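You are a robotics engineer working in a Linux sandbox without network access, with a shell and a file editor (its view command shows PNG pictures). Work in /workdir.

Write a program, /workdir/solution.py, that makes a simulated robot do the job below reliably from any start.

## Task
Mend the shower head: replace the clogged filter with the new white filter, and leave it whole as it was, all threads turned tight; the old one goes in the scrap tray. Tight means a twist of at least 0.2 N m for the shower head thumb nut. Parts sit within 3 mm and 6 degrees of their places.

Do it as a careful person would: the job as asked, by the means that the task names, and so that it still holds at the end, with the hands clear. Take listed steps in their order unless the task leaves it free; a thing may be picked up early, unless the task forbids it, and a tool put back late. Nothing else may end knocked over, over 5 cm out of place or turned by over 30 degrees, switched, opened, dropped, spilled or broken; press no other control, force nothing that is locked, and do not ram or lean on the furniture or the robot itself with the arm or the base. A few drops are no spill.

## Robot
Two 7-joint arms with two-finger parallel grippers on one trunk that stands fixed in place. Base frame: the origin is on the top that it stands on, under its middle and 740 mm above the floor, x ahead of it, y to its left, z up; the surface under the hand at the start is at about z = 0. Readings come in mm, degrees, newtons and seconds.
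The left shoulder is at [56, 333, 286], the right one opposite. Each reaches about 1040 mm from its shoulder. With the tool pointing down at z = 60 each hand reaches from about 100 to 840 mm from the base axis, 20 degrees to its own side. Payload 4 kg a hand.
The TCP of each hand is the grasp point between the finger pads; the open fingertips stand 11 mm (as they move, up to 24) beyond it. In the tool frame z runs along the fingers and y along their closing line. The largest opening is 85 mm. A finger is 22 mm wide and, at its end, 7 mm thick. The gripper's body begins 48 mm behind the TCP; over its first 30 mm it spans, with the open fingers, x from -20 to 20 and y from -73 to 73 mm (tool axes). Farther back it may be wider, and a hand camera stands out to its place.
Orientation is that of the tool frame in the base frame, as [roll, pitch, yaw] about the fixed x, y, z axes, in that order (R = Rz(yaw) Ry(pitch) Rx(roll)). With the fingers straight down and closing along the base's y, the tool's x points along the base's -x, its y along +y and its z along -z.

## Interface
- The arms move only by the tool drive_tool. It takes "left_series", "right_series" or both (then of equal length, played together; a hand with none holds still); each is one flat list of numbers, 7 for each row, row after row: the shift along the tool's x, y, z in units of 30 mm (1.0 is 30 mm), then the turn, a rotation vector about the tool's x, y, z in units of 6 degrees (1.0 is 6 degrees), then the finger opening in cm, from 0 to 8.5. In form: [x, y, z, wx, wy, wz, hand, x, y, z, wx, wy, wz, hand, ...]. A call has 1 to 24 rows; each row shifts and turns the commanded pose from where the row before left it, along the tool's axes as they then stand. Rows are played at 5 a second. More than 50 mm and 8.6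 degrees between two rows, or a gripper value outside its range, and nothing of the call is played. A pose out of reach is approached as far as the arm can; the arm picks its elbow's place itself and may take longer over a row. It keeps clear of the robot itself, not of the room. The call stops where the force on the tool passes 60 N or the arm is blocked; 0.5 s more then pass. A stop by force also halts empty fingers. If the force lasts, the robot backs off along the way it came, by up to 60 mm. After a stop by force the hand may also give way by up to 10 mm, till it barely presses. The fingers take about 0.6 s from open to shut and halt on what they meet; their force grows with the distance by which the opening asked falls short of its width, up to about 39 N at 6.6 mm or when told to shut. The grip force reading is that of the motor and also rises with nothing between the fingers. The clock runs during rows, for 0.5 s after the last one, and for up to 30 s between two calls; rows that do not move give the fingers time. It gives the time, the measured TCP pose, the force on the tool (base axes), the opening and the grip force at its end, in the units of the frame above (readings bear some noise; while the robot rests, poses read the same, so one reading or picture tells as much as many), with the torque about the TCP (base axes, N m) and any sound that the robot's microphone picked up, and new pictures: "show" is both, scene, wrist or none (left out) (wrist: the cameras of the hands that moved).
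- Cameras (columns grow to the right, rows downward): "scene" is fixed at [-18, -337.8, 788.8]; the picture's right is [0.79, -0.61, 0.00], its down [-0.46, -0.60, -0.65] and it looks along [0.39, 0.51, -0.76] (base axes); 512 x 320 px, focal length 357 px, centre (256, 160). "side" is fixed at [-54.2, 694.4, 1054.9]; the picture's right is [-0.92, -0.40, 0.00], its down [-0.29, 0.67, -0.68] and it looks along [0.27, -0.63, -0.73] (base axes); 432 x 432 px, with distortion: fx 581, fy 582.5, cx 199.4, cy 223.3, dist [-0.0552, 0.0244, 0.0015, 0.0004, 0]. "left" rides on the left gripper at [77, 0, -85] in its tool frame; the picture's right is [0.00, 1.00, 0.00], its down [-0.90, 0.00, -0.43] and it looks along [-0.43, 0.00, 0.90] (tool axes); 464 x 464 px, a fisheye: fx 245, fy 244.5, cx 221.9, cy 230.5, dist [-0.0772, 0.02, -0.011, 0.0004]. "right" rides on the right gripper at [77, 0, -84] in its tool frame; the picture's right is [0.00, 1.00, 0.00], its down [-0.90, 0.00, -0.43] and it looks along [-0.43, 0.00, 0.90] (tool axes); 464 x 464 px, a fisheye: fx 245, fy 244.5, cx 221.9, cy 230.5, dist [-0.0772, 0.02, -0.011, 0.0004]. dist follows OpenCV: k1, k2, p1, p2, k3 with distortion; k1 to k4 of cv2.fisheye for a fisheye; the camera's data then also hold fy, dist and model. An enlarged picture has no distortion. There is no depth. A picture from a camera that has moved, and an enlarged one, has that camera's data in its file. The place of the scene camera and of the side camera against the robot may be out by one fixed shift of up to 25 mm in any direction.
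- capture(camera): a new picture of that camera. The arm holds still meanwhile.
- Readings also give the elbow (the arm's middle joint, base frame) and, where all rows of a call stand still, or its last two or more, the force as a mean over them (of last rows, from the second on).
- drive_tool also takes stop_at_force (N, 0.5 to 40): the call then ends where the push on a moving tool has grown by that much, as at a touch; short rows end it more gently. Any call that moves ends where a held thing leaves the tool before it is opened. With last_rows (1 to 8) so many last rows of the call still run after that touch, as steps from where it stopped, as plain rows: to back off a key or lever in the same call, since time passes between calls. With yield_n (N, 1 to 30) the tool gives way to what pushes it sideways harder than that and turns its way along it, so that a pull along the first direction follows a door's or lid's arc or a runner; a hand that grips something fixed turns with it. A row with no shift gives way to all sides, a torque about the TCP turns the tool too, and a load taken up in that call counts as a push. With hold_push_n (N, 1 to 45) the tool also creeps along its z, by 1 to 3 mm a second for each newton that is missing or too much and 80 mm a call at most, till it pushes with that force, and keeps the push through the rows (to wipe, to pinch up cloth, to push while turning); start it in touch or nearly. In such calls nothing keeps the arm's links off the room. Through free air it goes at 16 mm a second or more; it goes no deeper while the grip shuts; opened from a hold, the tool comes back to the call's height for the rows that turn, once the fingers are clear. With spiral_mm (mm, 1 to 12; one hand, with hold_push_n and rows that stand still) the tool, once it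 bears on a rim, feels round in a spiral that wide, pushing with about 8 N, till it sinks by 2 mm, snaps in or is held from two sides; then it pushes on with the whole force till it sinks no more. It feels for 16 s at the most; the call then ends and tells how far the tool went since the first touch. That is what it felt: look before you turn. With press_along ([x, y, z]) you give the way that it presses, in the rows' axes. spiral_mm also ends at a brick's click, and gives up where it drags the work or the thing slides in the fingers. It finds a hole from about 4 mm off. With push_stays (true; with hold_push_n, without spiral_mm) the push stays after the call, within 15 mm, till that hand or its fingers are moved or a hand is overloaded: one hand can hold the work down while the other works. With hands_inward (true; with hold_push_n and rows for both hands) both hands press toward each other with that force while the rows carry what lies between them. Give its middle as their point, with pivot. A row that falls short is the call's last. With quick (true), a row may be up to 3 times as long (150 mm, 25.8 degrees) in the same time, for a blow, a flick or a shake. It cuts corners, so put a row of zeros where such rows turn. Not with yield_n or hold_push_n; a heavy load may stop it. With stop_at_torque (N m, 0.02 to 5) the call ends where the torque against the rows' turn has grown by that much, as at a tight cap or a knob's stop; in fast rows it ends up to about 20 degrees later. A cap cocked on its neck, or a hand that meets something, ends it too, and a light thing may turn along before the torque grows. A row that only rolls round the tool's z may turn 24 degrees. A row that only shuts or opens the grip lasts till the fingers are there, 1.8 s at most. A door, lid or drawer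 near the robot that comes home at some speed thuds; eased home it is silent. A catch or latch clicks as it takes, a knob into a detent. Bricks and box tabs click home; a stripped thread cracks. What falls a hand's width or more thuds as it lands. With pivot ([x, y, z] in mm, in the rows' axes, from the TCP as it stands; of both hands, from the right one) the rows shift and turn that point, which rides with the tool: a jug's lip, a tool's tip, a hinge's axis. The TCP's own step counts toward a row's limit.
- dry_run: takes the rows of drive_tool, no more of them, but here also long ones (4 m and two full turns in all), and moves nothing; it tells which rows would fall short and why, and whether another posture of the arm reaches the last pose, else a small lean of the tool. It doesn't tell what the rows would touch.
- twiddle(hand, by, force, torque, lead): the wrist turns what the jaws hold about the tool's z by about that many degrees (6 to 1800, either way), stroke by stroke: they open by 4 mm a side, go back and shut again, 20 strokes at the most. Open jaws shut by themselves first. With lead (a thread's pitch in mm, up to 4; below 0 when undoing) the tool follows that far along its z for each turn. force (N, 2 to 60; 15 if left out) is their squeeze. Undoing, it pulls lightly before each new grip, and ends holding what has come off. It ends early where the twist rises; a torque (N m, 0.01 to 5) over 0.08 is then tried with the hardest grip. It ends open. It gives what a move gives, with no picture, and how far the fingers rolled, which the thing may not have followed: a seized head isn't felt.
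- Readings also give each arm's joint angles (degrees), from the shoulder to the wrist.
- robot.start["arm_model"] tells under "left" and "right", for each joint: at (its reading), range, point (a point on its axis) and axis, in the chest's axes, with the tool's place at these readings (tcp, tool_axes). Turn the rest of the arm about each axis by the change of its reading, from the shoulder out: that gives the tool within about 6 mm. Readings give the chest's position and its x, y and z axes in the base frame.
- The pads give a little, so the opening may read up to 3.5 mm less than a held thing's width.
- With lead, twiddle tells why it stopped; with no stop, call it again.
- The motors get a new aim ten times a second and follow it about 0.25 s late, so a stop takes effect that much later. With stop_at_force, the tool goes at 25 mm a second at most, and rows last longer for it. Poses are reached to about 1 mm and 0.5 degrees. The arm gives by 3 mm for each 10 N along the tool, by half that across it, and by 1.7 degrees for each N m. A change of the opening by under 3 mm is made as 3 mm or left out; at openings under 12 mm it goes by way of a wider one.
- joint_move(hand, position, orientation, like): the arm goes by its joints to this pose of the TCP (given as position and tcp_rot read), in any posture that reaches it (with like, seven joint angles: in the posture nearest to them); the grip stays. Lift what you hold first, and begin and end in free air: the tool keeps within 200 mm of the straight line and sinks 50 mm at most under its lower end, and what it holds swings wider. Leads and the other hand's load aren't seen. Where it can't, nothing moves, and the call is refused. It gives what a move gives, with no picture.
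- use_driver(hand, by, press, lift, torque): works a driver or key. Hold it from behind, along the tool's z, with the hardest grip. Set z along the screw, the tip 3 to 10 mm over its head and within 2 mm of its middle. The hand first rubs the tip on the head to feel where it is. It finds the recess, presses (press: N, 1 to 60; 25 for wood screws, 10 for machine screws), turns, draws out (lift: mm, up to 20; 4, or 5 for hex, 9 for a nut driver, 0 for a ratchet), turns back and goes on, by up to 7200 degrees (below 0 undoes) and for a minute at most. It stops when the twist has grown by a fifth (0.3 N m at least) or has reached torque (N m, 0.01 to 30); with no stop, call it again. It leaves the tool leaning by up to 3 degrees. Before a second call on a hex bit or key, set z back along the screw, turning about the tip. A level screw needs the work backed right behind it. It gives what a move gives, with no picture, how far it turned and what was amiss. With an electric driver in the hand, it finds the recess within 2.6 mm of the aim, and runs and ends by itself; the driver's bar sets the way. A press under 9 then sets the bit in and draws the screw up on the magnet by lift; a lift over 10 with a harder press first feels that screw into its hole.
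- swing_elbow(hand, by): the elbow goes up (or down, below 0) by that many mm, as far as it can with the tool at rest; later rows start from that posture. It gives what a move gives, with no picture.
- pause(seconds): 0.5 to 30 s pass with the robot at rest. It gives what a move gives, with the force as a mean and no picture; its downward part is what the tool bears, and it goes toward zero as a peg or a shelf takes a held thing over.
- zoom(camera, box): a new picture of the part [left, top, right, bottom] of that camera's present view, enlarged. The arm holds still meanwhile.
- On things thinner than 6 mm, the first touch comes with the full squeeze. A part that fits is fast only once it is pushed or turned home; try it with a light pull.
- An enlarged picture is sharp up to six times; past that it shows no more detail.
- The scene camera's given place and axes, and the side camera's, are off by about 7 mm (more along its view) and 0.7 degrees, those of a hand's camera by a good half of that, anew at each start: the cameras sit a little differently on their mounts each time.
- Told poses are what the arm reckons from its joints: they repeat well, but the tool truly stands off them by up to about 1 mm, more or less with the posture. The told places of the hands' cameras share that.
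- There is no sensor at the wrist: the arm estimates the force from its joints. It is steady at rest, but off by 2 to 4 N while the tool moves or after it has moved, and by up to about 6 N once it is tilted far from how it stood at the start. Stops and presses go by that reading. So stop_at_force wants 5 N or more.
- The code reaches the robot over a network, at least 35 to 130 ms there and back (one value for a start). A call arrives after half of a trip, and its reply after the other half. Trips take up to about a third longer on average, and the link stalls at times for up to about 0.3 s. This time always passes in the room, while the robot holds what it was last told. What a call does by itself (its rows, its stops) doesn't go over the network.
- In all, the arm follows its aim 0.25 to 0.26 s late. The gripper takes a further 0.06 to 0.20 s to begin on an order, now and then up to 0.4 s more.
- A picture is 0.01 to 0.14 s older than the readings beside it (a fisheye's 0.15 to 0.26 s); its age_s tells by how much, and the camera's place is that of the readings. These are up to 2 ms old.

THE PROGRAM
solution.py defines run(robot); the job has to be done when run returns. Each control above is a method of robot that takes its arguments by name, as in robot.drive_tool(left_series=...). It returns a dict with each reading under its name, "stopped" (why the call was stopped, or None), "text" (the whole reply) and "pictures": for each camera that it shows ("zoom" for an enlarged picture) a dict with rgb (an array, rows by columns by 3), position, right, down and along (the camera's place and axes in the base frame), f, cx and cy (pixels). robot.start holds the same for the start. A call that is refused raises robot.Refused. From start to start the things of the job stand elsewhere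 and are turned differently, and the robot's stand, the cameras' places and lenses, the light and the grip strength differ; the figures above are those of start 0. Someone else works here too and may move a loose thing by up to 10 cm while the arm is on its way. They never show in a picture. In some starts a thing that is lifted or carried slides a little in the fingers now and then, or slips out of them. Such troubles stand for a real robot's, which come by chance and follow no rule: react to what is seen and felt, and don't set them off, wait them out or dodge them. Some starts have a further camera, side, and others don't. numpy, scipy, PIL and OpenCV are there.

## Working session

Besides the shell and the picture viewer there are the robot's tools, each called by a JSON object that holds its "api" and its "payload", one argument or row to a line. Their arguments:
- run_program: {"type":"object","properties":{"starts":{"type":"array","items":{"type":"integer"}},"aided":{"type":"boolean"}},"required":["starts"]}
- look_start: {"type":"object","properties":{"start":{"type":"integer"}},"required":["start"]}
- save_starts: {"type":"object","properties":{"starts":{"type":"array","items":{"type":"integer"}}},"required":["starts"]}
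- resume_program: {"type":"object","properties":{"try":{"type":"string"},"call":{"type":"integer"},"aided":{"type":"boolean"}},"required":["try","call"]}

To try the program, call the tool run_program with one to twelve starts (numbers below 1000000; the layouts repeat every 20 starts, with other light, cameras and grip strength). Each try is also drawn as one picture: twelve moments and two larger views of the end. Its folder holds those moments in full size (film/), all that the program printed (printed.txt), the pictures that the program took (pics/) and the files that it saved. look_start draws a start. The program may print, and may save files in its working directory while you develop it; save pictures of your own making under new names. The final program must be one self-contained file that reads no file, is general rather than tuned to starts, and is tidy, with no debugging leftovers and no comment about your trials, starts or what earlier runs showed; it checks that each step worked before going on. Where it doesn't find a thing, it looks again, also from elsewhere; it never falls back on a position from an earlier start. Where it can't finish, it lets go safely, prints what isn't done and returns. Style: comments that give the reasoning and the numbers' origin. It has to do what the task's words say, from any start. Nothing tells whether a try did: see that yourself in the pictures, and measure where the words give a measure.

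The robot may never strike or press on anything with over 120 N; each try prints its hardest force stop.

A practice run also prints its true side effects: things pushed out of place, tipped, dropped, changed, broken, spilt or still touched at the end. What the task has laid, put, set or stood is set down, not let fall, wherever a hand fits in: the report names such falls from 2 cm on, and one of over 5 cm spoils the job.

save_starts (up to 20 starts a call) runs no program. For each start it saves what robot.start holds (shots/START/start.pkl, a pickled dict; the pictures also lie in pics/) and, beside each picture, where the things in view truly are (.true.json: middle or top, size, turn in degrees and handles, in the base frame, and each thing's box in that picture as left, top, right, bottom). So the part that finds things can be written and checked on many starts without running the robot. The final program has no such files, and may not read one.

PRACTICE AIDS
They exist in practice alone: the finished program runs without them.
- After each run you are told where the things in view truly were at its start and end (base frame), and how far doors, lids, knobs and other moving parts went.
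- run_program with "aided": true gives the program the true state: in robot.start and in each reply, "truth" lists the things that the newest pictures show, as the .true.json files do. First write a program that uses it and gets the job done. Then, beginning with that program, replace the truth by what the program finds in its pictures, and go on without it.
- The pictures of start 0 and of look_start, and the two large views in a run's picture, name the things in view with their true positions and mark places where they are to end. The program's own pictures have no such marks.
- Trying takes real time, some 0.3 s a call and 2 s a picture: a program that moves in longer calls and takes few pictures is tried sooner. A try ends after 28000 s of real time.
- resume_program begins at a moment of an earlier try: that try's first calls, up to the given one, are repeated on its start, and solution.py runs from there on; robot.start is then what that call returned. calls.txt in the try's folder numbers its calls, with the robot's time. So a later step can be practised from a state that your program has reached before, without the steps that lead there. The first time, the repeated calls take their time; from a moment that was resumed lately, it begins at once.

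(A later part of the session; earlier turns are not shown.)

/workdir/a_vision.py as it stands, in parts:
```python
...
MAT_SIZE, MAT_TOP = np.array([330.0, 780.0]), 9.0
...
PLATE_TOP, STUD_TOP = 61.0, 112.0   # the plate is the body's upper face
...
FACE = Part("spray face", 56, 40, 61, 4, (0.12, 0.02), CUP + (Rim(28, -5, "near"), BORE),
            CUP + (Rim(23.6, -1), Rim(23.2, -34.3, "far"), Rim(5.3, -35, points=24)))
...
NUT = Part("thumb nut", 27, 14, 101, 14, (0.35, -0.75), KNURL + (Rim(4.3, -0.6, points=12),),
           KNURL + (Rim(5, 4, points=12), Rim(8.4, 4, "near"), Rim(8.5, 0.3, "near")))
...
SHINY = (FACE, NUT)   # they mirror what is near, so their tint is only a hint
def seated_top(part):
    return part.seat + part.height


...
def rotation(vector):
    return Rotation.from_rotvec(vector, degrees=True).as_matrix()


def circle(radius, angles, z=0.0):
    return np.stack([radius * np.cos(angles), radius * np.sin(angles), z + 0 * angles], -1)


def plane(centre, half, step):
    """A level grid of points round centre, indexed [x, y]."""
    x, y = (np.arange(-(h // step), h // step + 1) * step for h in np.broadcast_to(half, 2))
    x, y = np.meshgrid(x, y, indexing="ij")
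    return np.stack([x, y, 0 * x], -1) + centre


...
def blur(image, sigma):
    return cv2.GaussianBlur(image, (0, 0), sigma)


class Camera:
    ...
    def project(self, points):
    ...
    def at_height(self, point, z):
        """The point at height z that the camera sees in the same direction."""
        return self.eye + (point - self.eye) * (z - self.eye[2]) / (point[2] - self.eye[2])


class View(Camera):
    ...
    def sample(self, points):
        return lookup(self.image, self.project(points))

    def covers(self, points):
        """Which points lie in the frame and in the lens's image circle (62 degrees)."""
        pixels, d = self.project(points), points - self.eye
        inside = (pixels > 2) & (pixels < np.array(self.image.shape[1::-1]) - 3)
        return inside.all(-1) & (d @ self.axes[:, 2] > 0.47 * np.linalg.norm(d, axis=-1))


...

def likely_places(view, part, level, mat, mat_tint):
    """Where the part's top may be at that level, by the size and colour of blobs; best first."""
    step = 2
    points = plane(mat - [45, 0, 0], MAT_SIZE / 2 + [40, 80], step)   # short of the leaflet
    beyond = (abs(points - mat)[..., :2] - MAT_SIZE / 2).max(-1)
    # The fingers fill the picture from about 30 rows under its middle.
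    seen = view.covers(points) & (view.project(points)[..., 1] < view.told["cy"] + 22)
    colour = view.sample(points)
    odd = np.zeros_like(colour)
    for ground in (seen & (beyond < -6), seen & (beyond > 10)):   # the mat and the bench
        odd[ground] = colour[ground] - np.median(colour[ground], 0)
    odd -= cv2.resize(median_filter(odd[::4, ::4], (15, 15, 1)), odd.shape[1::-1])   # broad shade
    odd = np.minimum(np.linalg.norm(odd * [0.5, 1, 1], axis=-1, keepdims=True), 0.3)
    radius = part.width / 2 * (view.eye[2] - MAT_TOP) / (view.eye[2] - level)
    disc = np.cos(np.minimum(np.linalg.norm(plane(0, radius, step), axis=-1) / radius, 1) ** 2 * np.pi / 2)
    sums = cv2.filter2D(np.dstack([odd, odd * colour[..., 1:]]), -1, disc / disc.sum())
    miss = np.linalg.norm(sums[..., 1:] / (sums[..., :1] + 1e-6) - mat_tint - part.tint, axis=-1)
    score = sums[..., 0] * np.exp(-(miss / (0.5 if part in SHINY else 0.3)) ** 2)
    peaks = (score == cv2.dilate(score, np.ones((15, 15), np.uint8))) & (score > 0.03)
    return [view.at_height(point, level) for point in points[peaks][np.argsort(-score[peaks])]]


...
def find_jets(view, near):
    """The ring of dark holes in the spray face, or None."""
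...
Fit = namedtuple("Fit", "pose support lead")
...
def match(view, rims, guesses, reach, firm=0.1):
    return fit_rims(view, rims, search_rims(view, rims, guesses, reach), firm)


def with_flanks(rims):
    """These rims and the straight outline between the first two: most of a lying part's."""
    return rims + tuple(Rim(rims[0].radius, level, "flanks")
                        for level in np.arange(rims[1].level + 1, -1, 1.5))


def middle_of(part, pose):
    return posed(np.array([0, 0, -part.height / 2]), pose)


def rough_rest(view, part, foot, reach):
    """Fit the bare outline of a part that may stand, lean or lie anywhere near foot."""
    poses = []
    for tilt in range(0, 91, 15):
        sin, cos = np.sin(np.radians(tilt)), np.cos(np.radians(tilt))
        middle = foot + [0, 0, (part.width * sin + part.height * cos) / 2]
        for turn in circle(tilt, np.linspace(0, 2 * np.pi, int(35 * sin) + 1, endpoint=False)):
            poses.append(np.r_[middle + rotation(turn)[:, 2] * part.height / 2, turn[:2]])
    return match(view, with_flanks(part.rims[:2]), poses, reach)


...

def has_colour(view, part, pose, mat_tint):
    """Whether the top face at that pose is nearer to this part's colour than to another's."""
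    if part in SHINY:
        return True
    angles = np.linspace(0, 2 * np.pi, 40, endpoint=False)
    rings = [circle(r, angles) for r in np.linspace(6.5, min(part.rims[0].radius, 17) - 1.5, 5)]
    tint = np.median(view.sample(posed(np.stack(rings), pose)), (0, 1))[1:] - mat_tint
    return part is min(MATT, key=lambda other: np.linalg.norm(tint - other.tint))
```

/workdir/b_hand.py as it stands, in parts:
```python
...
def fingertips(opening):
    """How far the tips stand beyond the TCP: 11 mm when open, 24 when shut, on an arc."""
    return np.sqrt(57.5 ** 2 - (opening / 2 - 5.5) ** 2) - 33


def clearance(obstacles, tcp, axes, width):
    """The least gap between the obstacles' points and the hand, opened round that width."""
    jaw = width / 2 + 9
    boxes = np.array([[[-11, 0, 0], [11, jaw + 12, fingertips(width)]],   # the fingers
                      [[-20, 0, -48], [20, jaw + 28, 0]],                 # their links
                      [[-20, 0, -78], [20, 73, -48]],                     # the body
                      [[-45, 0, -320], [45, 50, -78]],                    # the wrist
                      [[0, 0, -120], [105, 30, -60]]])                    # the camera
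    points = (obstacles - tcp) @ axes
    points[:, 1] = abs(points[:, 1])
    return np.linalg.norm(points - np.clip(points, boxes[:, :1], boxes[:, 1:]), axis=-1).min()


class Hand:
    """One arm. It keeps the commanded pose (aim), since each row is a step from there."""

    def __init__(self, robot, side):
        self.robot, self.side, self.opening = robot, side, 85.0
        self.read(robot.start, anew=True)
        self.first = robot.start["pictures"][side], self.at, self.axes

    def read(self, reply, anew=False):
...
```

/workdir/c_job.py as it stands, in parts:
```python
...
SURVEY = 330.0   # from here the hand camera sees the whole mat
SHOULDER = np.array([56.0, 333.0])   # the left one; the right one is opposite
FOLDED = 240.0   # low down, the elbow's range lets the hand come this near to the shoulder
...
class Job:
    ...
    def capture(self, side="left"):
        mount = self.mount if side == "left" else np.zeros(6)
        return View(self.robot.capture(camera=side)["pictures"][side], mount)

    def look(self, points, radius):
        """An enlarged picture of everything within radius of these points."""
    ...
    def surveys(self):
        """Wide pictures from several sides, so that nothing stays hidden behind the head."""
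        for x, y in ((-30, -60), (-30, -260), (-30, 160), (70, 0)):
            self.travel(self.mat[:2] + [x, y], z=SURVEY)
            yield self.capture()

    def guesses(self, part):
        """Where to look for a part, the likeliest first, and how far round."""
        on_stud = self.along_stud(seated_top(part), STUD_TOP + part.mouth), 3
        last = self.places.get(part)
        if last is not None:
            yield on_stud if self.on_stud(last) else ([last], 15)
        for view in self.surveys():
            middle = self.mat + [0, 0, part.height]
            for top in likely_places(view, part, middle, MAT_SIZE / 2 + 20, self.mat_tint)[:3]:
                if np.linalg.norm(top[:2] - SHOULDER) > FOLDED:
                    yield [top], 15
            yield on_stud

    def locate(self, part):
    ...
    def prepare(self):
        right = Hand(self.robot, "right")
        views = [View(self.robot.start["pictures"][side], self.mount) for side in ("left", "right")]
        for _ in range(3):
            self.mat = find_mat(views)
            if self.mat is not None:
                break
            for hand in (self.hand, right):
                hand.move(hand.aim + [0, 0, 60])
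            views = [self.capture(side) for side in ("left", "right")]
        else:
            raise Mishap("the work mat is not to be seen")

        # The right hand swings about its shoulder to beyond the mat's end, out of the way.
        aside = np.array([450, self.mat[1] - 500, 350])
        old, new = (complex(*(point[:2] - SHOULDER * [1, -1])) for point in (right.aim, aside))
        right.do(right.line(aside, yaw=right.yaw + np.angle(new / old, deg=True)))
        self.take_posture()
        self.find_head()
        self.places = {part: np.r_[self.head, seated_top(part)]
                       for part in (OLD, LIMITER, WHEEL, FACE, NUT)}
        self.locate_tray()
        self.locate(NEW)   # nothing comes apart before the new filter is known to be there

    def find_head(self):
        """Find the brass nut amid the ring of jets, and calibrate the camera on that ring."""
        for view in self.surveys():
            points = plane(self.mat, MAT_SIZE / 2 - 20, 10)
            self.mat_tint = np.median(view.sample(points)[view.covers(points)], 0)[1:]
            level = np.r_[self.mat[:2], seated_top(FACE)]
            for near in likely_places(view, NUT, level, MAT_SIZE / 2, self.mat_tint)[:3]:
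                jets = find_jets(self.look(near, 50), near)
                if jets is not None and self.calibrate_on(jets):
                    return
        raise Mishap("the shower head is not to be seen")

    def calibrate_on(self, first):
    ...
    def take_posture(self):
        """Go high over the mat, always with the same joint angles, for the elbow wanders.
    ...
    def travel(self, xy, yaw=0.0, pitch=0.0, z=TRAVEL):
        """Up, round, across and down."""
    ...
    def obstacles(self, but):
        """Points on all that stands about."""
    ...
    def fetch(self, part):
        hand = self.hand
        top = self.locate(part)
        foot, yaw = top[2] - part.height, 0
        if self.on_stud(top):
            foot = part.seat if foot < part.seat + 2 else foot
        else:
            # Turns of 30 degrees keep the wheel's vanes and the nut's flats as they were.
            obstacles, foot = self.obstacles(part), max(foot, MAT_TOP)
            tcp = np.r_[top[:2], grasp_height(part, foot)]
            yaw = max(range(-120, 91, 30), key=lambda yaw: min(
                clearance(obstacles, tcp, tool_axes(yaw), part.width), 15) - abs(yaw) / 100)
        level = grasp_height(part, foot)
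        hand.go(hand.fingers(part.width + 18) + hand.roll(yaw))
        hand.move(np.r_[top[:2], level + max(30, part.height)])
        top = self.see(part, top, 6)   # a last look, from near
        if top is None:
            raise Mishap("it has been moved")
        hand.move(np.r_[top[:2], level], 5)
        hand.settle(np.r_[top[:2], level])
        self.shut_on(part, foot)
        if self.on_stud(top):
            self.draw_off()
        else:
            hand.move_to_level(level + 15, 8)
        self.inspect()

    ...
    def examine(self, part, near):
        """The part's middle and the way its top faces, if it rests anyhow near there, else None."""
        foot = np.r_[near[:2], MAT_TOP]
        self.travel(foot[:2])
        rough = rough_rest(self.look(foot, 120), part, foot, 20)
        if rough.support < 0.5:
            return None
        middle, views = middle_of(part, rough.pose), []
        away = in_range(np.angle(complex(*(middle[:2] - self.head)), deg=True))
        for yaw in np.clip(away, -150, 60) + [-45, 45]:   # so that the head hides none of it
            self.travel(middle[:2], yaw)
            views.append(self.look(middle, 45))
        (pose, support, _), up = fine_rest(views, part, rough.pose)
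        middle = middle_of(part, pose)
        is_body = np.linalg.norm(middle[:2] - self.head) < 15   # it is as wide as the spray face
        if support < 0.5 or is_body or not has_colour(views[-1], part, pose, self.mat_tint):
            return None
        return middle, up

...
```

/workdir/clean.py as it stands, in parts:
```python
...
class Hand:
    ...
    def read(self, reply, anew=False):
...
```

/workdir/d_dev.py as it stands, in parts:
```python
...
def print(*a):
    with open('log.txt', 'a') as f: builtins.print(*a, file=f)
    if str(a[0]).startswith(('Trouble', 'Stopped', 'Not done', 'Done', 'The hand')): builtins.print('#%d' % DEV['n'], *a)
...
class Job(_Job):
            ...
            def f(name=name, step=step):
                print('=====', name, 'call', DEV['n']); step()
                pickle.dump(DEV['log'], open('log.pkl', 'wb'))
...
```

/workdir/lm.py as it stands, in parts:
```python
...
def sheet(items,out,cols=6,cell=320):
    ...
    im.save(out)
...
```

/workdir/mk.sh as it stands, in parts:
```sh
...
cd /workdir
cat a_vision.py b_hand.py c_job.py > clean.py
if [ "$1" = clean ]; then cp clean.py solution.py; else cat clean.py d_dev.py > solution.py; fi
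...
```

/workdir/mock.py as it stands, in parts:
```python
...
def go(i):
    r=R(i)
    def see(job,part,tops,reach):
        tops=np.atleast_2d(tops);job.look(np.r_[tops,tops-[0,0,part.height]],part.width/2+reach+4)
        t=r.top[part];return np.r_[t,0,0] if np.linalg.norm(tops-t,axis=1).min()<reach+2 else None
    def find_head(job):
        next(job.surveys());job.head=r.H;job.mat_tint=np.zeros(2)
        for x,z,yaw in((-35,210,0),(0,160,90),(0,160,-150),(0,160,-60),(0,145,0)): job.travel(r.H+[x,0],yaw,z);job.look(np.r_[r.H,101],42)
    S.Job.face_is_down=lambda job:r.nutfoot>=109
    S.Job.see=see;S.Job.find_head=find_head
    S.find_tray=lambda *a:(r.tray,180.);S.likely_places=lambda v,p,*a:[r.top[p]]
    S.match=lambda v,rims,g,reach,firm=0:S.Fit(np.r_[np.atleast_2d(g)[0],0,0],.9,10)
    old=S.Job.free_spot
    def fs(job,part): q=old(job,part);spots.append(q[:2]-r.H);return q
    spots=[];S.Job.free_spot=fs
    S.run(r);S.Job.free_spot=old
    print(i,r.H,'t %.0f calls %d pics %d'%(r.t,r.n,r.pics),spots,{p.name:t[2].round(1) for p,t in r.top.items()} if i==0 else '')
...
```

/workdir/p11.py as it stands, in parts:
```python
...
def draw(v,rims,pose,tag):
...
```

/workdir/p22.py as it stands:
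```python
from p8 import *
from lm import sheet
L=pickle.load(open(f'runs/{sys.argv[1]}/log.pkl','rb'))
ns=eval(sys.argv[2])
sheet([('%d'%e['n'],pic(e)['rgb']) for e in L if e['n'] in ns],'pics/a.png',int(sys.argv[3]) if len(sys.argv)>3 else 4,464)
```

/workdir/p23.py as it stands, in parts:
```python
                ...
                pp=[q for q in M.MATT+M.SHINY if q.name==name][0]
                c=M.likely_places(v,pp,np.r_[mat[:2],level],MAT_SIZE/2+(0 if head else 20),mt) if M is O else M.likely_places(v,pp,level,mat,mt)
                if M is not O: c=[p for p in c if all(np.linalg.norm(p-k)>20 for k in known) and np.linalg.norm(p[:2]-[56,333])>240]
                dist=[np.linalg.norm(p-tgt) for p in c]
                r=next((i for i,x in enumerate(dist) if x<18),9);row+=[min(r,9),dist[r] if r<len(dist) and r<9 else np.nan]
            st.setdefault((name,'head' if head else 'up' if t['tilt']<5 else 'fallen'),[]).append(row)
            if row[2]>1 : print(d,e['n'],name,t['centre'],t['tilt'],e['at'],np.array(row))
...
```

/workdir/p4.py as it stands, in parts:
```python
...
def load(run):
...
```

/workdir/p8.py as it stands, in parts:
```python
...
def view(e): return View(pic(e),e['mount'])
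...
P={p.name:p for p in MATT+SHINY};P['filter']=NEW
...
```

View /workdir/pics/a.png

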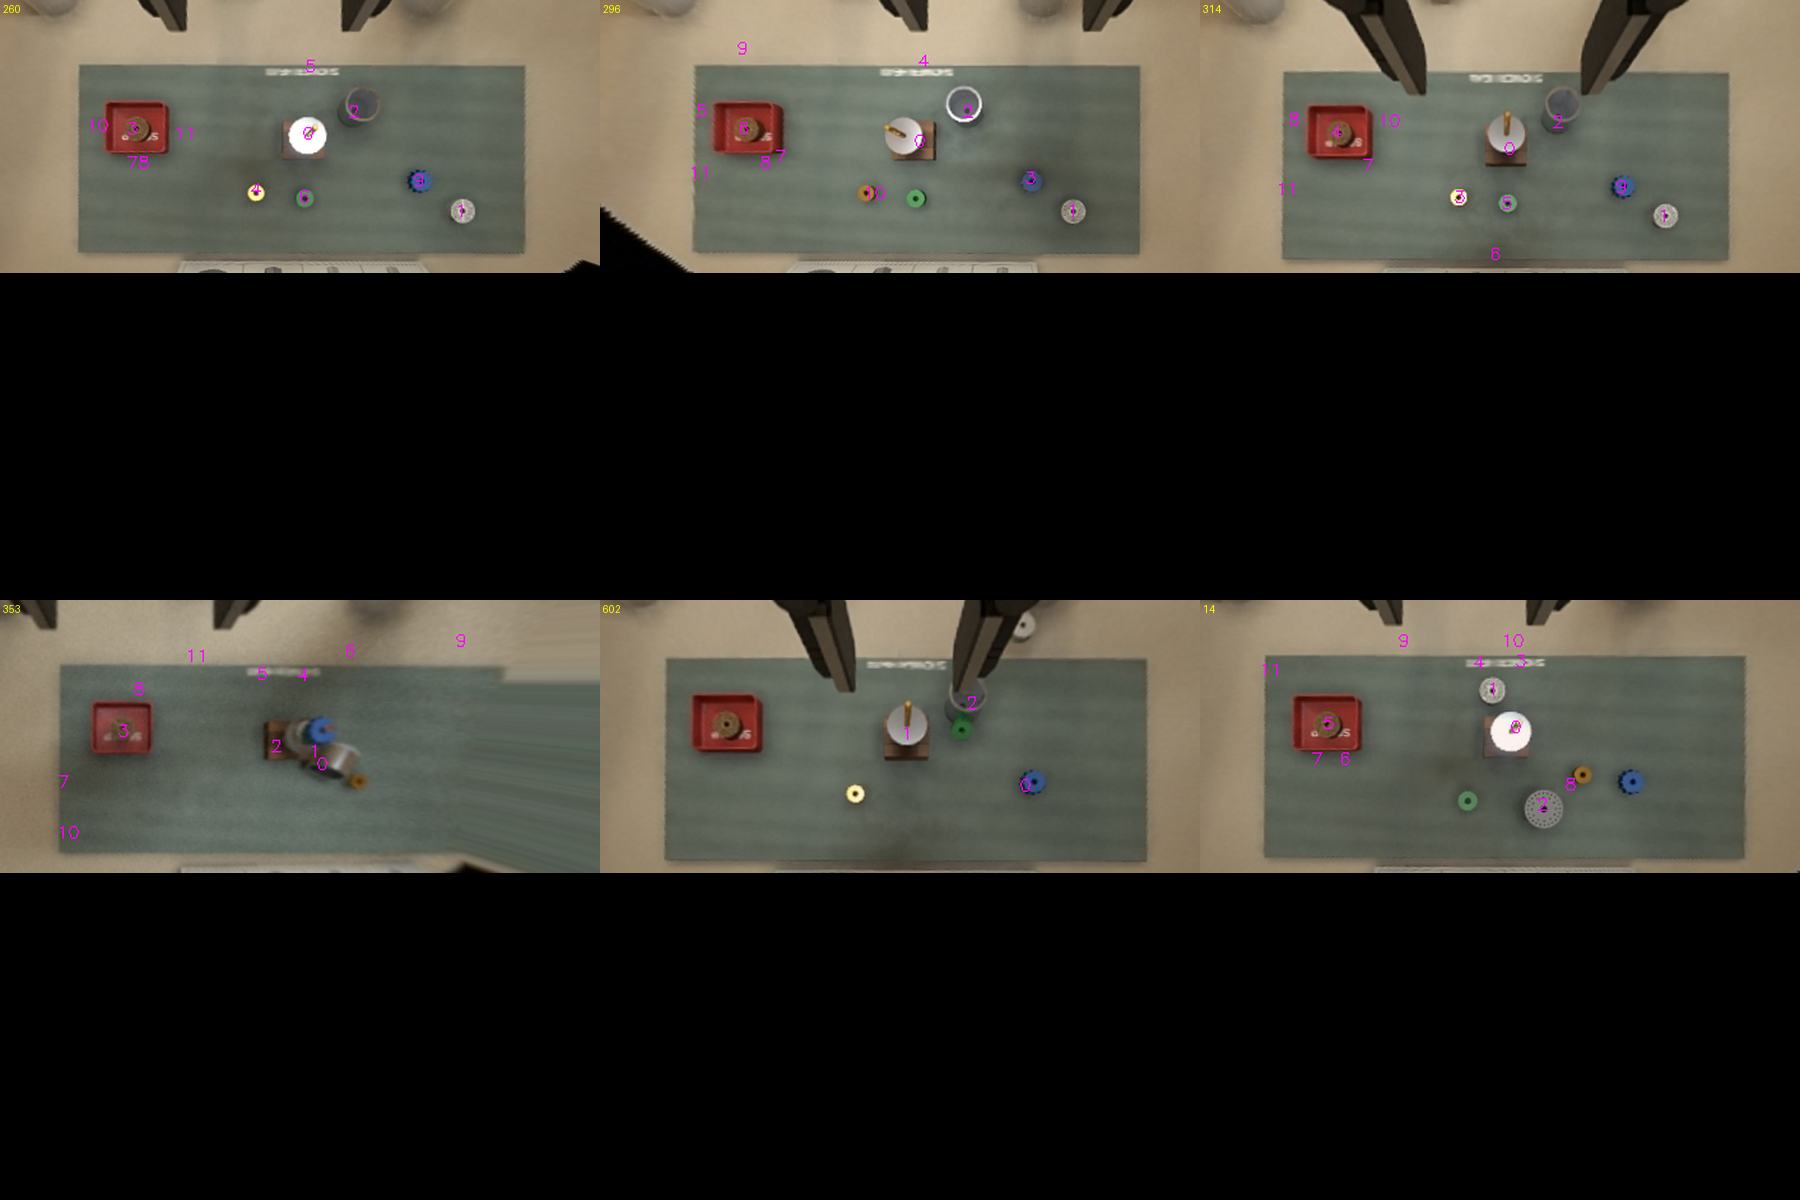

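```bash
cd /workdir && python3 - <<'EOF'
s=open('a_vision.py').read()
old=s[s.index('def likely_places'):s.index('Jets = ')]
new='''def likely_places(view, part, level, mat, mat_tint):
    """Where the part's middle may be at that level, by size and colour; the best first."""
    step = 2
    points = plane(mat - [45, 0, 0], MAT_SIZE / 2 + [40, 80], step)   # short of the leaflet
    beyond = (abs(points - mat)[..., :2] - MAT_SIZE / 2).max(-1)
    # The fingers fill the picture from about 30 rows under its middle.
    seen = view.covers(points) & (view.project(points)[..., 1] < view.told["cy"] + 22)
    colour = view.sample(points)
    odd = np.zeros_like(colour)
    for ground in (seen & (beyond < -6), seen & (beyond > 10)):   # the mat and the bench
        odd[ground] = colour[ground] - np.median(colour[ground], 0)
    odd -= cv2.resize(median_filter(odd[::4, ::4], (15, 15, 1)), odd.shape[1::-1])   # broad shade
    odd = np.minimum(np.linalg.norm(odd * [0.5, 1, 1], axis=-1), 0.3)
    miss = np.linalg.norm(colour[..., 1:] - mat_tint - part.tint, axis=-1)
    score = blur(odd * np.exp(-(miss / (0.4 if part in SHINY else 0.3)) ** 2), part.width / 3 / step)
    peaks = (score == cv2.dilate(score, np.ones((15, 15), np.uint8))) & (score > 0.02)
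    return [view.at_height(point, level) for point in points[peaks][np.argsort(-score[peaks])]]


'''
s=s.replace(old,new)
open('a_vision.py','w').write(s)
s=open('p23.py').read()
s=s.replace("M.likely_places(v,pp,level,mat,mt)","[p+[0,0,part.height/2] for p in M.likely_places(v,pp,108 if head else 9+part.height/2,mat,mt)]")
s=s.replace("                if M is not O: c=","""                if M is not O:
                    level=108 if head else 9+part.height/2;c=[p-[0,0,part.height/2] for p in c];tgt=v.at_height(np.array(t['centre'],float),level)
                    known=[] if head else [v.at_height(np.array(T[k]['centre'],float),level) for k in tops if k!=name]+([v.at_height(np.r_[T['body']['centre'][:2],61],level)] if 'body' in T else [])
                if M is not O: c=""").replace("x<18","x<20")
open('p23.py','w').write(s)
EOF
python3 p23.py 2>&1 | tail -50
```

```text
runs/013_start25 5 thumb nut [280.0, 160.0, 108.0] 0 [274.8  94.9 330.1] [2.  7.5 9.  nan]
runs/017_start20 314 spray face [277.0, 199.0, 29.0] 180 [430.1 100.8 330. ] [ 9. nan  9. nan]
runs/017_start20 314 thumb nut [419.0, 31.0, 16.0] 0 [430.1 100.8 330. ] [3.   4.24 2.   4.03]
runs/017_start20 461 spray face [277.0, 199.0, 29.0] 180 [430.2 100.  330.2] [ 9. nan  9. nan]
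runs/017_start20 461 thumb nut [419.0, 31.0, 16.0] 0 [430.2 100.  330.2] [2.   5.83 2.   3.79]
runs/017_start20 602 thumb nut [419.0, 31.0, 16.0] 0 [430.3 100.8 330. ] [2.   7.07 2.   4.04]
runs/017_start20 777 thumb nut [419.0, 31.0, 16.0] 0 [431.1 100.6 330.2] [3.   5.1  2.   3.77]
('clogged filter', 'up') 37 old [30  2  5  0  0  0  0  0  0  0] 4.4 new [31  6  0  0  0  0  0  0  0  0] 3.8
('flow limiter', 'fallen') 13 old [13  0  0  0  0  0  0  0  0  0] 13.9 new [13  0  0  0  0  0  0  0  0  0] 12.5
('flow limiter', 'up') 18 old [18  0  0  0  0  0  0  0  0  0] 13.9 new [18  0  0  0  0  0  0  0  0  0] 10.2
('spray face', 'fallen') 26 old [ 2  2  0  0  0  0  0  0  0 22] 18.9 new [16  8  0  0  0  0  0  0  0  2] 18.2
('spray face', 'up') 11 old [ 1 10  0  0  0  0  0  0  0  0] 3.2 new [10  1  0  0  0  0  0  0  0  0] 3.7
('swirl wheel', 'fallen') 9 old [9 0 0 0 0 0 0 0 0 0] 8.6 new [9 0 0 0 0 0 0 0 0 0] 8.1
('swirl wheel', 'up') 23 old [20  1  0  0  0  0  0  0  0  2] 17.3 new [23  0  0  0  0  0  0  0  0  0] 10.0
('thumb nut', 'fallen') 1 old [1 0 0 0 0 0 0 0 0 0] 5.4 new [1 0 0 0 0 0 0 0 0 0] 3.4
('thumb nut', 'head') 24 old [22  1  1  0  0  0  0  0  0  0] 7.6 new [23  0  0  0  0  0  0  0  0  1] 9.6
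('thumb nut', 'up') 36 old [30  1  2  2  1  0  0  0  0  0] 9.1 new [30  2  4  0  0  0  0  0  0  0] 4.1
('white filter', 'up') 49 old [47  1  0  0  0  1  0  0  0  0] 8.9 new [37 12  0  0  0  0  0  0  0  0] 11.1
```

```bash
cd /workdir && python3 - <<'EOF'
from p8 import *
for d in sorted(glob.glob('runs/01[13]*')):
    e=[e for e in pickle.load(open(d+'/log.pkl','rb')) if e['pic'].get('model')=='fisheye' and e['at'][2]>300][0];v=view(e);mat=e['mat']
    pts=plane(mat,MAT_SIZE/2-20,10);mt=np.median(v.sample(pts)[v.covers(pts)],0)[1:]
    H=np.array([t for t in e['truth'] if 'nut' in t['name']][0]['centre'])
    print(d[5:],*[[int(np.linalg.norm((p-H)[:2])) for p in likely_places(v,part,lev,mat,mt)[:4]] for part,lev in((NUT,108),(FACE,101))])
EOF
python3 p22.py 013_start25 "(5,)" 1
```

```text
011_start10 [5, 48] [39, 190, 73, 281]
011_start11 [4, 42] [35, 151, 232, 77]
011_start12 [7, 40] [32, 202, 93, 233]
011_start13 [6, 44] [37, 149, 77, 230]
011_start14 [2, 42] [169, 35, 80, 186]
011_start15 [3, 39] [36, 173, 84, 231]
011_start16 [5, 41] [34, 185, 80, 97]
011_start2 [0, 41] [37, 204, 76, 238]
011_start4 [3, 41] [36, 206, 79, 96]
011_start6 [8, 39] [32, 146, 234, 94]
011_start7 [6, 41] [32, 201, 77, 96]
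011_start8 [6, 40] [32, 167, 77, 229]
013_start20 [2, 43] [36, 178, 79, 234]
013_start21 [6, 42] [35, 212, 78, 91]
013_start22 [9, 37] [31, 197, 84, 230]
013_start23 [7, 39] [32, 163, 97, 270]
013_start24 [3, 43] [33, 8, 208, 77]
013_start25 [48] [8, 183, 76, 397]
013_start26 [2, 45] [34, 149, 76, 99]
013_start27 [2, 43] [37, 204, 77, 100]
013_start28 [8, 40] [31, 169, 80, 98]
013_start29 [7, 39] [3, 186, 79, 386]
013_start30 [6, 46] [35, 184, 73, 100]
013_start31 [1] [38, 155, 77, 235]
```

View /workdir/pics/a.png

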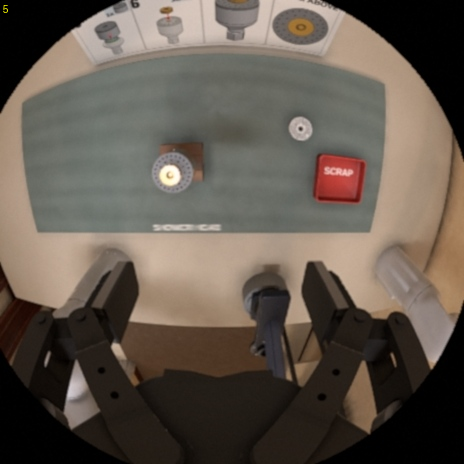

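```bash
cd /workdir && python3 - <<'EOF'
s=open('a_vision.py').read()
s=s.replace('''    score = blur(odd * np.exp(-(miss / (0.4 if part in SHINY else 0.3)) ** 2), part.width / 3 / step)
''','''    spread = 0.4 if part in SHINY else 0.3
    score = blur(odd * np.exp(-(miss / spread) ** 2), part.width / 3 / step)
''')
old=s[s.index('def rough_rest'):s.index('def has_colour')]
new='''def rough_rests(view, part, foot):
    """Fits of the part's bare outline near foot: standing, leaning, leaning far and lying.

    One view can't tell a lean toward the camera from one away, so each kind gets its fit.
    """
    for tilts in ((0,), (15, 30), (45, 60), (75, 90)):
        poses = []
        for tilt in tilts:
            sin, cos = np.sin(np.radians(tilt)), np.cos(np.radians(tilt))
            middle = foot + [0, 0, (part.width * sin + part.height * cos) / 2]
            for turn in circle(tilt, np.linspace(0, 2 * np.pi, int(35 * sin) + 1, endpoint=False)):
                poses.append(np.r_[middle + rotation(turn)[:, 2] * part.height / 2, turn[:2]])
        yield match(view, with_flanks(part.rims[:2]), poses, 0.4 * part.width)


def fine_rest(views, part, roughs):
    """The fit that close views bear out best, and which way the part's top then faces."""
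    ends = [(part.rims, 1)] + ([(part.under, -1)] if part.under else [])
    trials = []
    for (rims, end), fit in itertools.product(ends, roughs):
        fits = []
        for view in views:
            fit = match(view, with_flanks(rims), [fit.pose], 5)
            fits.append(fit)
        _, supports, leads = zip(*fits)
        up = end * rotation([*fit.pose[3:], 0])[:, 2]
        trials.append((Fit(fit.pose, np.mean(supports), sum(leads)), up))
    return max(trials, key=lambda trial: trial[0].lead)


'''
s=s.replace(old,new)
open('a_vision.py','w').write(s)

s=open('b_hand.py').read()
old=s[s.index('def clearance'):s.index('class Hand')]
new='''def clearance(obstacles, tcp, axes, width):
    """The least gap, or below 0 the deepest overlap, between the obstacles' points and the
    hand when it is opened round that width."""
    jaw = width / 2 + 9
    boxes = np.array([[[-11, -jaw - 12, 0], [11, jaw + 12, fingertips(width)]],   # the fingers
                      [[-20, -jaw - 28, -48], [20, jaw + 28, 0]],                 # their links
                      [[-20, -73, -78], [20, 73, -48]],                           # the body
                      [[-45, -50, -320], [45, 50, -78]],                          # the wrist
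                      [[0, -30, -120], [105, 30, -60]]])                          # the camera
    points = (obstacles - tcp) @ axes
    gaps = np.maximum(boxes[:, :1] - points, points - boxes[:, 1:])
    return (np.linalg.norm(np.maximum(gaps, 0), axis=-1) + np.minimum(gaps.max(-1), 0)).min()


'''
s=s.replace(old,new)
open('b_hand.py','w').write(s)

s=open('c_job.py').read()
def rep(a,b):
    global s
    assert s.count(a)==1,(s.count(a),a)
    s=s.replace(a,b)
rep('''            self.travel(self.mat[:2] + [x, y], z=SURVEY)
            yield self.capture()
''','''            self.take_posture()
            self.travel(self.mat[:2] + [x, y], z=SURVEY)
            yield self.capture()
''')
rep('''        for view in self.surveys():
            middle = self.mat + [0, 0, part.height]
            for top in likely_places(view, part, middle, MAT_SIZE / 2 + 20, self.mat_tint)[:3]:
                if np.linalg.norm(top[:2] - SHOULDER) > FOLDED:
                    yield [top], 15
            yield on_stud
''','''        level = MAT_TOP + part.height / 2
        others = [top - [0, 0, other.height / 2] for other, top in self.places.items()
                  if other is not part] + [np.r_[self.head, PLATE_TOP]]
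        for view in self.surveys():
            taken = np.array([view.at_height(middle, level) for middle in others])
            free = [middle for middle in likely_places(view, part, level, self.mat, self.mat_tint)
                    if np.linalg.norm(taken - middle, axis=1).min() > 20
                    and np.linalg.norm(middle[:2] - SHOULDER) > FOLDED]
            for middle in free[:3]:
                yield [middle + [0, 0, part.height / 2]], 15
            yield on_stud
''')
rep('''        self.take_posture()
        self.find_head()
''','''        self.find_head()
''')
rep('''            level = np.r_[self.mat[:2], seated_top(FACE)]
            for near in likely_places(view, NUT, level, MAT_SIZE / 2, self.mat_tint)[:3]:
                jets = find_jets(self.look(near, 50), near)
                if jets is not None and self.calibrate_on(jets):
                    return
''','''            nuts, faces = (likely_places(view, part, seated_top(FACE), self.mat, self.mat_tint)
                           for part in (NUT, FACE))   # a sheen can wash the brass out
            for near in nuts[:2] + faces[:2]:
                jets = find_jets(self.look(near, 50), near)
                if jets is not None and self.calibrate_on(jets):
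                    return
''')
rep('''            obstacles, foot = self.obstacles(part), max(foot, MAT_TOP)
''','''            obstacles, foot = self.obstacles(part), max(foot, MAT_TOP if foot > 3 else 0)
''')
rep('''        rough = rough_rest(self.look(foot, 120), part, foot, 20)
        if rough.support < 0.5:
            return None
        middle, views = middle_of(part, rough.pose), []
''','''        roughs = list(rough_rests(self.look(foot, 120), part, foot))
        best = max(roughs, key=lambda fit: fit.lead)
        if best.support < 0.5:
            return None
        middle, views = middle_of(part, best.pose), []
''')
rep('''fine_rest(views, part, rough.pose)''','''fine_rest(views, part, roughs)''')
open('c_job.py','w').write(s)
s=open('mock.py').read()
s=s.replace("S.likely_places=lambda v,p,*a:[r.top[p]]","S.likely_places=lambda v,p,*a:[r.top[p]-[0,0,p.height/2]]")
open('mock.py','w').write(s)
EOF
./mk.sh && python3 mock.py | cut -c1-200
cat > p25.py <<'EOF'
# replay every examine of a run with the present vision
from p8 import *
from p11 import draw
from lm import sheet
import re,time
it=[]
for run in sys.argv[1].split(','):
    L=pickle.load(open(f'runs/{run}/log.pkl','rb'))
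    names={int(m[1]):m[2] for m in re.finditer(r'fit\[(\d+)\][^\n]*\n    REST (\w+ \w+)',open(f'runs/{run}/log.txt').read())}
    for i,name in names.items():
        part=P[name];es=L[i-2:i+1];vs=[view(e) for e in es]
        t=[t for e in es for t in e['truth'] if name in t['name']]
        foot=np.r_[es[0]['at'][:2],9];off=np.linalg.norm(t[0]['centre'][:2]-foot[:2]) if t else 999
        if len(sys.argv)>2 and off>25: continue
        R=list(rough_rests(vs[0],part,foot));f,up=fine_rest(vs[1:],part,R)
        print(run[:3],es[0]['n'],'%-14s off %3.0f'%(name,off),'tilt',t and t[0]['tilt'],'rough',*['%.2f/%d'%r[1:] for r in R],'| %.2f/%d'%f[1:],'err',t and middle_of(part,f.pose)-t[0]['centre'],'tilt %.0f'%np.degrees(np.arccos(up[2])),has_colour(vs[2],part,f.pose,es[0]['tint']))
        if off<25: it+=[draw(v,with_flanks(part.rims if up[2]>0 or not part.under else part.under),f.pose,str(es[0]['n'])) for v in vs[1:]]
if len(sys.argv)>3: sheet([it[2*i+j] for i in eval(sys.argv[3]) for j in(0,1)],'pics/a.png',6,280)
EOF
python3 p25.py 016_start4,017_start20 near
```

```text
1263 solution.py
Done: the white filter is in, the nut is tight and the clogged filter is in the tray.
0 [330. 110.] t 619 calls 306 pics 95 [array([ 50., 110.]), array([100.,  40.]), array([120., 150.]), array([ 70., 220.])] {'clogged filter': np.float64(25.0), 'white filter': np.float64(73.0), 'flow 
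Done: the white filter is in, the nut is tight and the clogged filter is in the tray.
1 [330. 210.] t 618 calls 306 pics 95 [array([ 75., 100.]), array([ 65., 200.]), array([115.,  30.]), array([105., -60.])] 
Done: the white filter is in, the nut is tight and the clogged filter is in the tray.
5 [280. 160.] t 622 calls 306 pics 95 [array([110., 100.]), array([110.,   0.]), array([120., 180.]), array([110., 270.])] 
Done: the white filter is in, the nut is tight and the clogged filter is in the tray.
9 [280. 110.] t 618 calls 306 pics 95 [array([90., 90.]), array([120., 180.]), array([110.,  10.]), array([ 90., -80.])] 
Done: the white filter is in, the nut is tight and the clogged filter is in the tray.
19 [330. 260.] t 621 calls 306 pics 95 [array([ 70., 105.]), array([120.,  35.]), array([ 50., 185.]), array([120., 235.])] 
Done: the white filter is in, the nut is tight and the clogged filter is in the tray.
3 [330. 160.] t 620 calls 306 pics 95 [array([65., 95.]), array([115., 165.]), array([105.,  25.]), array([ 65., 255.])] 
016 16 spray face     off   7 tilt 90 rough 0.54/14 0.51/4 0.31/-68 0.52/8 | 0.47/-45 err [ 4.06 -3.02 -0.35] tilt 90 True
016 36 spray face     off  22 tilt 90 rough 0.48/-8 0.51/4 0.44/-20 0.93/103 | 0.73/210 err [ 0.09 -0.89 -0.41] tilt 90 True
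016 58 spray face     off   1 tilt 180 rough 0.80/102 0.61/39 0.73/78 0.49/-2 | 0.74/286 err [0.08 0.27 0.62] tilt 180 True
016 78 spray face     off   2 tilt 90 rough 0.45/-16 0.52/5 0.43/-26 0.84/83 | 0.67/99 err [ 0.64 -0.61 -0.35] tilt 90 True
016 101 spray face     off   1 tilt 0 rough 0.85/116 0.81/98 0.90/132 0.45/-12 | 0.80/256 err [-0.29 -0.86  0.16] tilt 0 True
017 20 white filter   off   1 tilt 0 rough 0.80/62 0.80/61 0.95/70 0.70/43 | 1.00/632 err [-0.19 -1.17 -0.18] tilt 0 True
017 67 flow limiter   off   0 tilt 0 rough 0.78/57 1.00/89 1.00/96 0.67/36 | 0.83/166 err [ 0.25 -0.88 -0.59] tilt 0 True
017 83 flow limiter   off   1 tilt 0 rough 0.89/79 1.00/90 1.00/97 0.65/32 | 0.68/84 err [-2.35 -2.85 -5.99] tilt 18 True
017 117 swirl wheel    off   2 tilt 0 rough 0.80/62 1.00/93 0.79/60 0.73/48 | 0.87/188 err [ 0.27 -0.78 -0.35] tilt 0 True
017 165 thumb nut      off   3 tilt 180 rough 1.00/95 1.00/91 0.73/48 0.80/62 | 0.84/228 err [ 0.21 -1.16 -3.01] tilt 179 True
017 185 thumb nut      off   1 tilt 180 rough 0.95/91 1.00/90 0.81/64 0.75/52 | 0.73/151 err [-0.2   0.45 -3.07] tilt 180 True
017 203 thumb nut      off   3 tilt 90 rough 0.44/-11 0.45/-11 0.41/-18 0.93/60 | 0.73/106 err [-0.25 -3.95 -0.95] tilt 90 True
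017 221 thumb nut      off   0 tilt 0 rough 0.99/99 1.00/92 1.00/92 0.72/46 | 0.64/62 err [ 1.18 -5.03 -6.74] tilt 21 True
017 562 flow limiter   off   8 tilt 51 rough 0.89/70 0.88/68 0.87/76 0.58/16 | 0.87/188 err [ 0.16 -0.43 -0.25] tilt 51 True
017 578 flow limiter   off  11 tilt 51 rough 0.68/36 0.71/36 0.73/48 0.56/12 | 0.85/178 err [ 0.29 -0.73 -0.22] tilt 51 True
017 584 flow limiter   off  14 tilt 51 rough 0.70/40 0.77/50 0.82/66 0.55/10 | 0.86/182 err [ 0.33 -0.51 -0.48] tilt 51 True
017 594 flow limiter   off   9 tilt 51 rough 0.82/58 0.82/52 0.80/62 0.53/6 | 0.87/190 err [ 0.04 -0.47 -0.28] tilt 51 True
017 604 flow limiter   off  10 tilt 51 rough 0.73/40 0.76/46 0.76/53 0.63/28 | 0.86/184 err [ 0.19 -0.54 -0.32] tilt 51 True
017 610 flow limiter   off  13 tilt 51 rough 0.73/44 0.79/52 0.81/64 0.63/28 | 0.87/188 err [ 0.21 -0.41  0.27] tilt 51 True
017 632 flow limiter   off   8 tilt 51 rough 0.73/44 0.73/42 0.80/62 0.66/34 | 0.88/192 err [ 0.32 -0.6  -0.08] tilt 51 True
017 648 flow limiter   off  10 tilt 51 rough 0.71/40 0.75/46 0.71/43 0.58/16 | 0.85/178 err [ 0.33 -0.71 -0.28] tilt 51 True
017 654 flow limiter   off  15 tilt 51 rough 0.81/57 0.83/60 0.82/66 0.59/18 | 0.87/190 err [ 0.14 -0.36 -0.28] tilt 51 True
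017 664 flow limiter   off   9 tilt 51 rough 0.76/48 0.83/60 0.81/64 0.62/24 | 0.86/184 err [ 0.07 -0.49 -0.33] tilt 51 True
017 674 flow limiter   off  11 tilt 51 rough 0.80/47 0.81/61 0.81/64 0.60/20 | 0.85/180 err [ 0.03 -0.57 -0.13] tilt 51 True
017 680 flow limiter   off  10 tilt 51 rough 0.78/54 0.75/45 0.71/43 0.54/8 | 0.86/186 err [ 0.49 -0.63 -0.1 ] tilt 51 True
017 719 swirl wheel    off   2 tilt 90 rough 0.45/-10 0.44/-12 0.51/2 0.67/15 | 0.55/24 err [-1.39  1.04  5.22] tilt 90 True
017 741 swirl wheel    off   9 tilt 90 rough 0.40/-22 0.70/38 0.61/24 0.84/29 | 0.60/54 err [ 0.16 -1.79 -1.21] tilt 90 True
017 757 swirl wheel    off   6 tilt 90 rough 0.36/-30 0.38/-24 0.48/-4 0.77/23 | 0.63/19 err [-0.37  6.61 19.05] tilt 91 True
017 779 swirl wheel    off   5 tilt 90 rough 0.54/8 0.41/-17 0.53/6 0.84/29 | 0.60/54 err [ 0.16 -1.82 -1.  ] tilt 90 True
017 807 swirl wheel    off   2 tilt 90 rough 0.36/-27 0.42/-17 0.48/-4 0.70/17 | 0.50/-31 err [1.5  1.67 6.77] tilt 100 True
017 829 swirl wheel    off   7 tilt 90 rough 0.75/51 0.71/32 0.65/32 0.74/21 | 0.64/72 err [ 0.08 -1.75 -1.23] tilt 90 True
017 845 swirl wheel    off   7 tilt 90 rough 0.52/4 0.36/-28 0.49/-2 0.81/27 | 0.38/-64 err [ 3.72 -3.69 13.73] tilt 85 True
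017 867 swirl wheel    off   4 tilt 90 rough 0.40/-21 0.33/-36 0.53/6 0.81/27 | 0.59/48 err [-0.06 -2.47 -0.53] tilt 90 True
017 905 thumb nut      off   3 tilt 0 rough 0.96/93 1.00/88 0.86/74 0.72/46 | 0.67/76 err [-3.39 -3.23 -5.31] tilt 19 True
```

```bash
cd /workdir && for f in 1 3; do sed -i -E "s/poses, 0.4 \* part.width(, firm=[0-9.]+)?\)/poses, 0.4 * part.width, firm=$f)/" a_vision.py; echo firm $f; python3 p25.py 016_start4,017_start20 near | grep -v "tilt 51 rough.*tilt 51"; done
```

```text
firm 1
016 16 spray face     off   7 tilt 90 rough 0.52/7 0.43/-24 0.28/-76 0.41/-30 | 0.59/51 err [-0.27 -0.31 -0.  ] tilt 90 True
016 36 spray face     off  22 tilt 90 rough 0.49/-2 0.56/20 0.42/-28 0.93/103 | 0.73/212 err [ 0.09 -0.86 -0.34] tilt 90 True
016 58 spray face     off   1 tilt 180 rough 0.79/100 0.63/45 0.73/78 0.38/-29 | 0.74/290 err [0.08 0.26 0.6 ] tilt 180 True
016 78 spray face     off   2 tilt 90 rough 0.45/-17 0.48/-6 0.40/-36 0.83/79 | 0.67/101 err [ 0.64 -0.61 -0.36] tilt 90 True
016 101 spray face     off   1 tilt 0 rough 0.84/114 0.79/88 0.87/124 0.37/-31 | 0.80/258 err [-0.29 -0.88  0.13] tilt 0 True
017 20 white filter   off   1 tilt 0 rough 0.78/58 0.98/86 1.00/78 0.70/43 | 1.00/630 err [-0.19 -1.17 -0.17] tilt 0 True
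017 67 flow limiter   off   0 tilt 0 rough 0.75/52 1.00/88 0.67/36 0.66/34 | 0.82/160 err [ 0.24 -0.88 -0.57] tilt 0 True
017 83 flow limiter   off   1 tilt 0 rough 0.75/52 1.00/88 0.72/46 0.64/30 | 0.90/202 err [ 0.17 -0.79 -0.38] tilt 0 True
017 117 swirl wheel    off   2 tilt 0 rough 0.78/58 0.99/90 0.96/72 0.72/46 | 0.88/194 err [ 0.28 -0.77 -0.31] tilt 0 True
017 165 thumb nut      off   3 tilt 180 rough 0.75/52 1.00/94 0.71/44 0.78/58 | 0.83/220 err [ 0.18 -1.13 -2.99] tilt 180 True
017 185 thumb nut      off   1 tilt 180 rough 0.94/90 1.00/90 0.81/64 0.75/52 | 0.72/146 err [-0.2   0.39 -3.21] tilt 179 True
017 203 thumb nut      off   3 tilt 90 rough 0.45/-10 0.55/10 0.42/-16 0.89/54 | 0.71/98 err [-0.24 -3.95 -0.95] tilt 90 True
017 221 thumb nut      off   0 tilt 0 rough 0.96/93 1.00/93 0.70/42 0.72/46 | 0.65/66 err [ 1.14 -4.91 -6.41] tilt 21 True
017 719 swirl wheel    off   2 tilt 90 rough 0.42/-16 0.42/-16 0.43/-14 0.67/15 | 0.65/78 err [ 0.19 -1.56 -1.26] tilt 90 True
017 741 swirl wheel    off   9 tilt 90 rough 0.32/-38 0.45/-11 0.60/22 0.72/19 | 0.67/86 err [ 0.15 -1.8  -1.27] tilt 90 True
017 757 swirl wheel    off   6 tilt 90 rough 0.37/-28 0.37/-27 0.45/-10 0.72/19 | 0.68/92 err [ 0.17 -1.61  0.02] tilt 90 True
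017 779 swirl wheel    off   5 tilt 90 rough 0.40/-20 0.28/-46 0.53/6 0.60/9 | 0.68/94 err [ 0.17 -1.86 -1.1 ] tilt 90 True
017 807 swirl wheel    off   2 tilt 90 rough 0.28/-46 0.35/-30 0.50/0 0.70/17 | 0.65/76 err [ 0.11 -1.78 -1.12] tilt 90 True
017 829 swirl wheel    off   7 tilt 90 rough 0.66/32 0.80/52 0.67/36 0.72/19 | 0.67/86 err [ 0.15 -1.92 -1.67] tilt 90 True
017 845 swirl wheel    off   7 tilt 90 rough 0.39/-22 0.33/-34 0.51/2 0.72/19 | 0.73/81 err [-0.14 -2.19 -0.17] tilt 90 True
017 867 swirl wheel    off   4 tilt 90 rough 0.30/-41 0.30/-42 0.51/2 0.53/3 | 0.63/66 err [-0.08 -2.44 -0.47] tilt 90 True
017 905 thumb nut      off   3 tilt 0 rough 0.75/52 1.00/92 1.00/92 0.71/44 | 0.75/116 err [ 0.12 -1.    1.36] tilt 0 True
firm 3
016 16 spray face     off   7 tilt 90 rough 0.43/-24 0.36/-42 0.24/-90 0.41/-32 | 0.59/49 err [-0.28 -0.31  0.  ] tilt 90 True
016 36 spray face     off  22 tilt 90 rough 0.30/-68 0.57/22 0.39/-40 0.92/101 | 0.74/214 err [ 0.09 -0.88 -0.39] tilt 90 True
016 58 spray face     off   1 tilt 180 rough 0.78/96 0.62/43 0.72/74 0.39/-27 | 0.74/288 err [0.08 0.28 0.63] tilt 180 True
016 78 spray face     off   2 tilt 90 rough 0.41/-30 0.46/-14 0.40/-35 0.87/89 | 0.67/99 err [ 0.63 -0.61 -0.33] tilt 90 True
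016 101 spray face     off   1 tilt 0 rough 0.85/116 0.74/74 0.83/110 0.31/-45 | 0.80/258 err [-0.29 -0.86  0.15] tilt 0 True
017 20 white filter   off   1 tilt 0 rough 0.77/56 0.94/80 0.52/4 0.36/-30 | 1.00/630 err [-0.19 -1.15 -0.24] tilt 0 True
017 67 flow limiter   off   0 tilt 0 rough 0.78/58 1.00/92 0.42/-16 0.40/-20 | 0.83/166 err [ 0.25 -0.85 -0.52] tilt 1 True
017 83 flow limiter   off   1 tilt 0 rough 0.75/52 1.00/92 0.44/-12 0.35/-32 | 0.89/198 err [ 0.21 -0.76 -0.24] tilt 0 True
017 117 swirl wheel    off   2 tilt 0 rough 0.78/58 0.99/93 0.79/46 0.38/-26 | 0.88/194 err [ 0.29 -0.77 -0.34] tilt 0 True
017 165 thumb nut      off   3 tilt 180 rough 0.75/52 1.00/96 0.64/30 0.41/-18 | 0.84/232 err [ 0.22 -1.09 -2.85] tilt 180 True
017 185 thumb nut      off   1 tilt 180 rough 0.80/62 0.99/92 0.47/-6 0.47/-6 | 0.86/240 err [-0.2   0.38 -3.23] tilt 179 True
017 203 thumb nut      off   3 tilt 90 rough 0.34/-32 0.43/-14 0.30/-42 0.79/40 | 0.74/114 err [-0.24 -3.95 -0.93] tilt 90 True
017 221 thumb nut      off   0 tilt 0 rough 0.76/54 1.00/96 0.48/-4 0.57/14 | 0.75/116 err [ 0.38 -0.41  1.19] tilt 1 True
017 719 swirl wheel    off   2 tilt 90 rough 0.38/-24 0.38/-25 0.30/-42 0.67/15 | 0.65/76 err [ 0.19 -1.55 -1.23] tilt 90 True
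017 741 swirl wheel    off   9 tilt 90 rough 0.32/-38 0.32/-38 0.57/14 0.72/19 | 0.66/84 err [ 0.15 -1.84 -1.32] tilt 90 True
017 757 swirl wheel    off   6 tilt 90 rough 0.27/-48 0.34/-33 0.46/-8 0.72/19 | 0.69/98 err [ 0.2  -1.67 -0.13] tilt 90 True
017 779 swirl wheel    off   5 tilt 90 rough 0.41/-18 0.30/-42 0.49/-2 0.63/11 | 0.67/90 err [ 0.18 -1.86 -1.11] tilt 90 True
017 807 swirl wheel    off   2 tilt 90 rough 0.31/-40 0.40/-21 0.48/-4 0.67/15 | 0.64/74 err [ 0.16 -1.9  -1.42] tilt 90 True
017 829 swirl wheel    off   7 tilt 90 rough 0.36/-30 0.49/-2 0.58/18 0.72/19 | 0.67/86 err [ 0.13 -1.85 -1.51] tilt 90 True
017 845 swirl wheel    off   7 tilt 90 rough 0.38/-24 0.35/-31 0.42/-16 0.60/9 | 0.73/120 err [-0.13 -2.14 -0.05] tilt 90 True
017 867 swirl wheel    off   4 tilt 90 rough 0.31/-40 0.33/-36 0.47/-6 0.49/-1 | 0.65/76 err [-0.04 -2.54 -0.68] tilt 90 True
017 905 thumb nut      off   3 tilt 0 rough 0.75/52 1.00/96 0.90/82 0.44/-12 | 0.72/100 err [ 0.1  -1.    1.34] tilt 0 True
```

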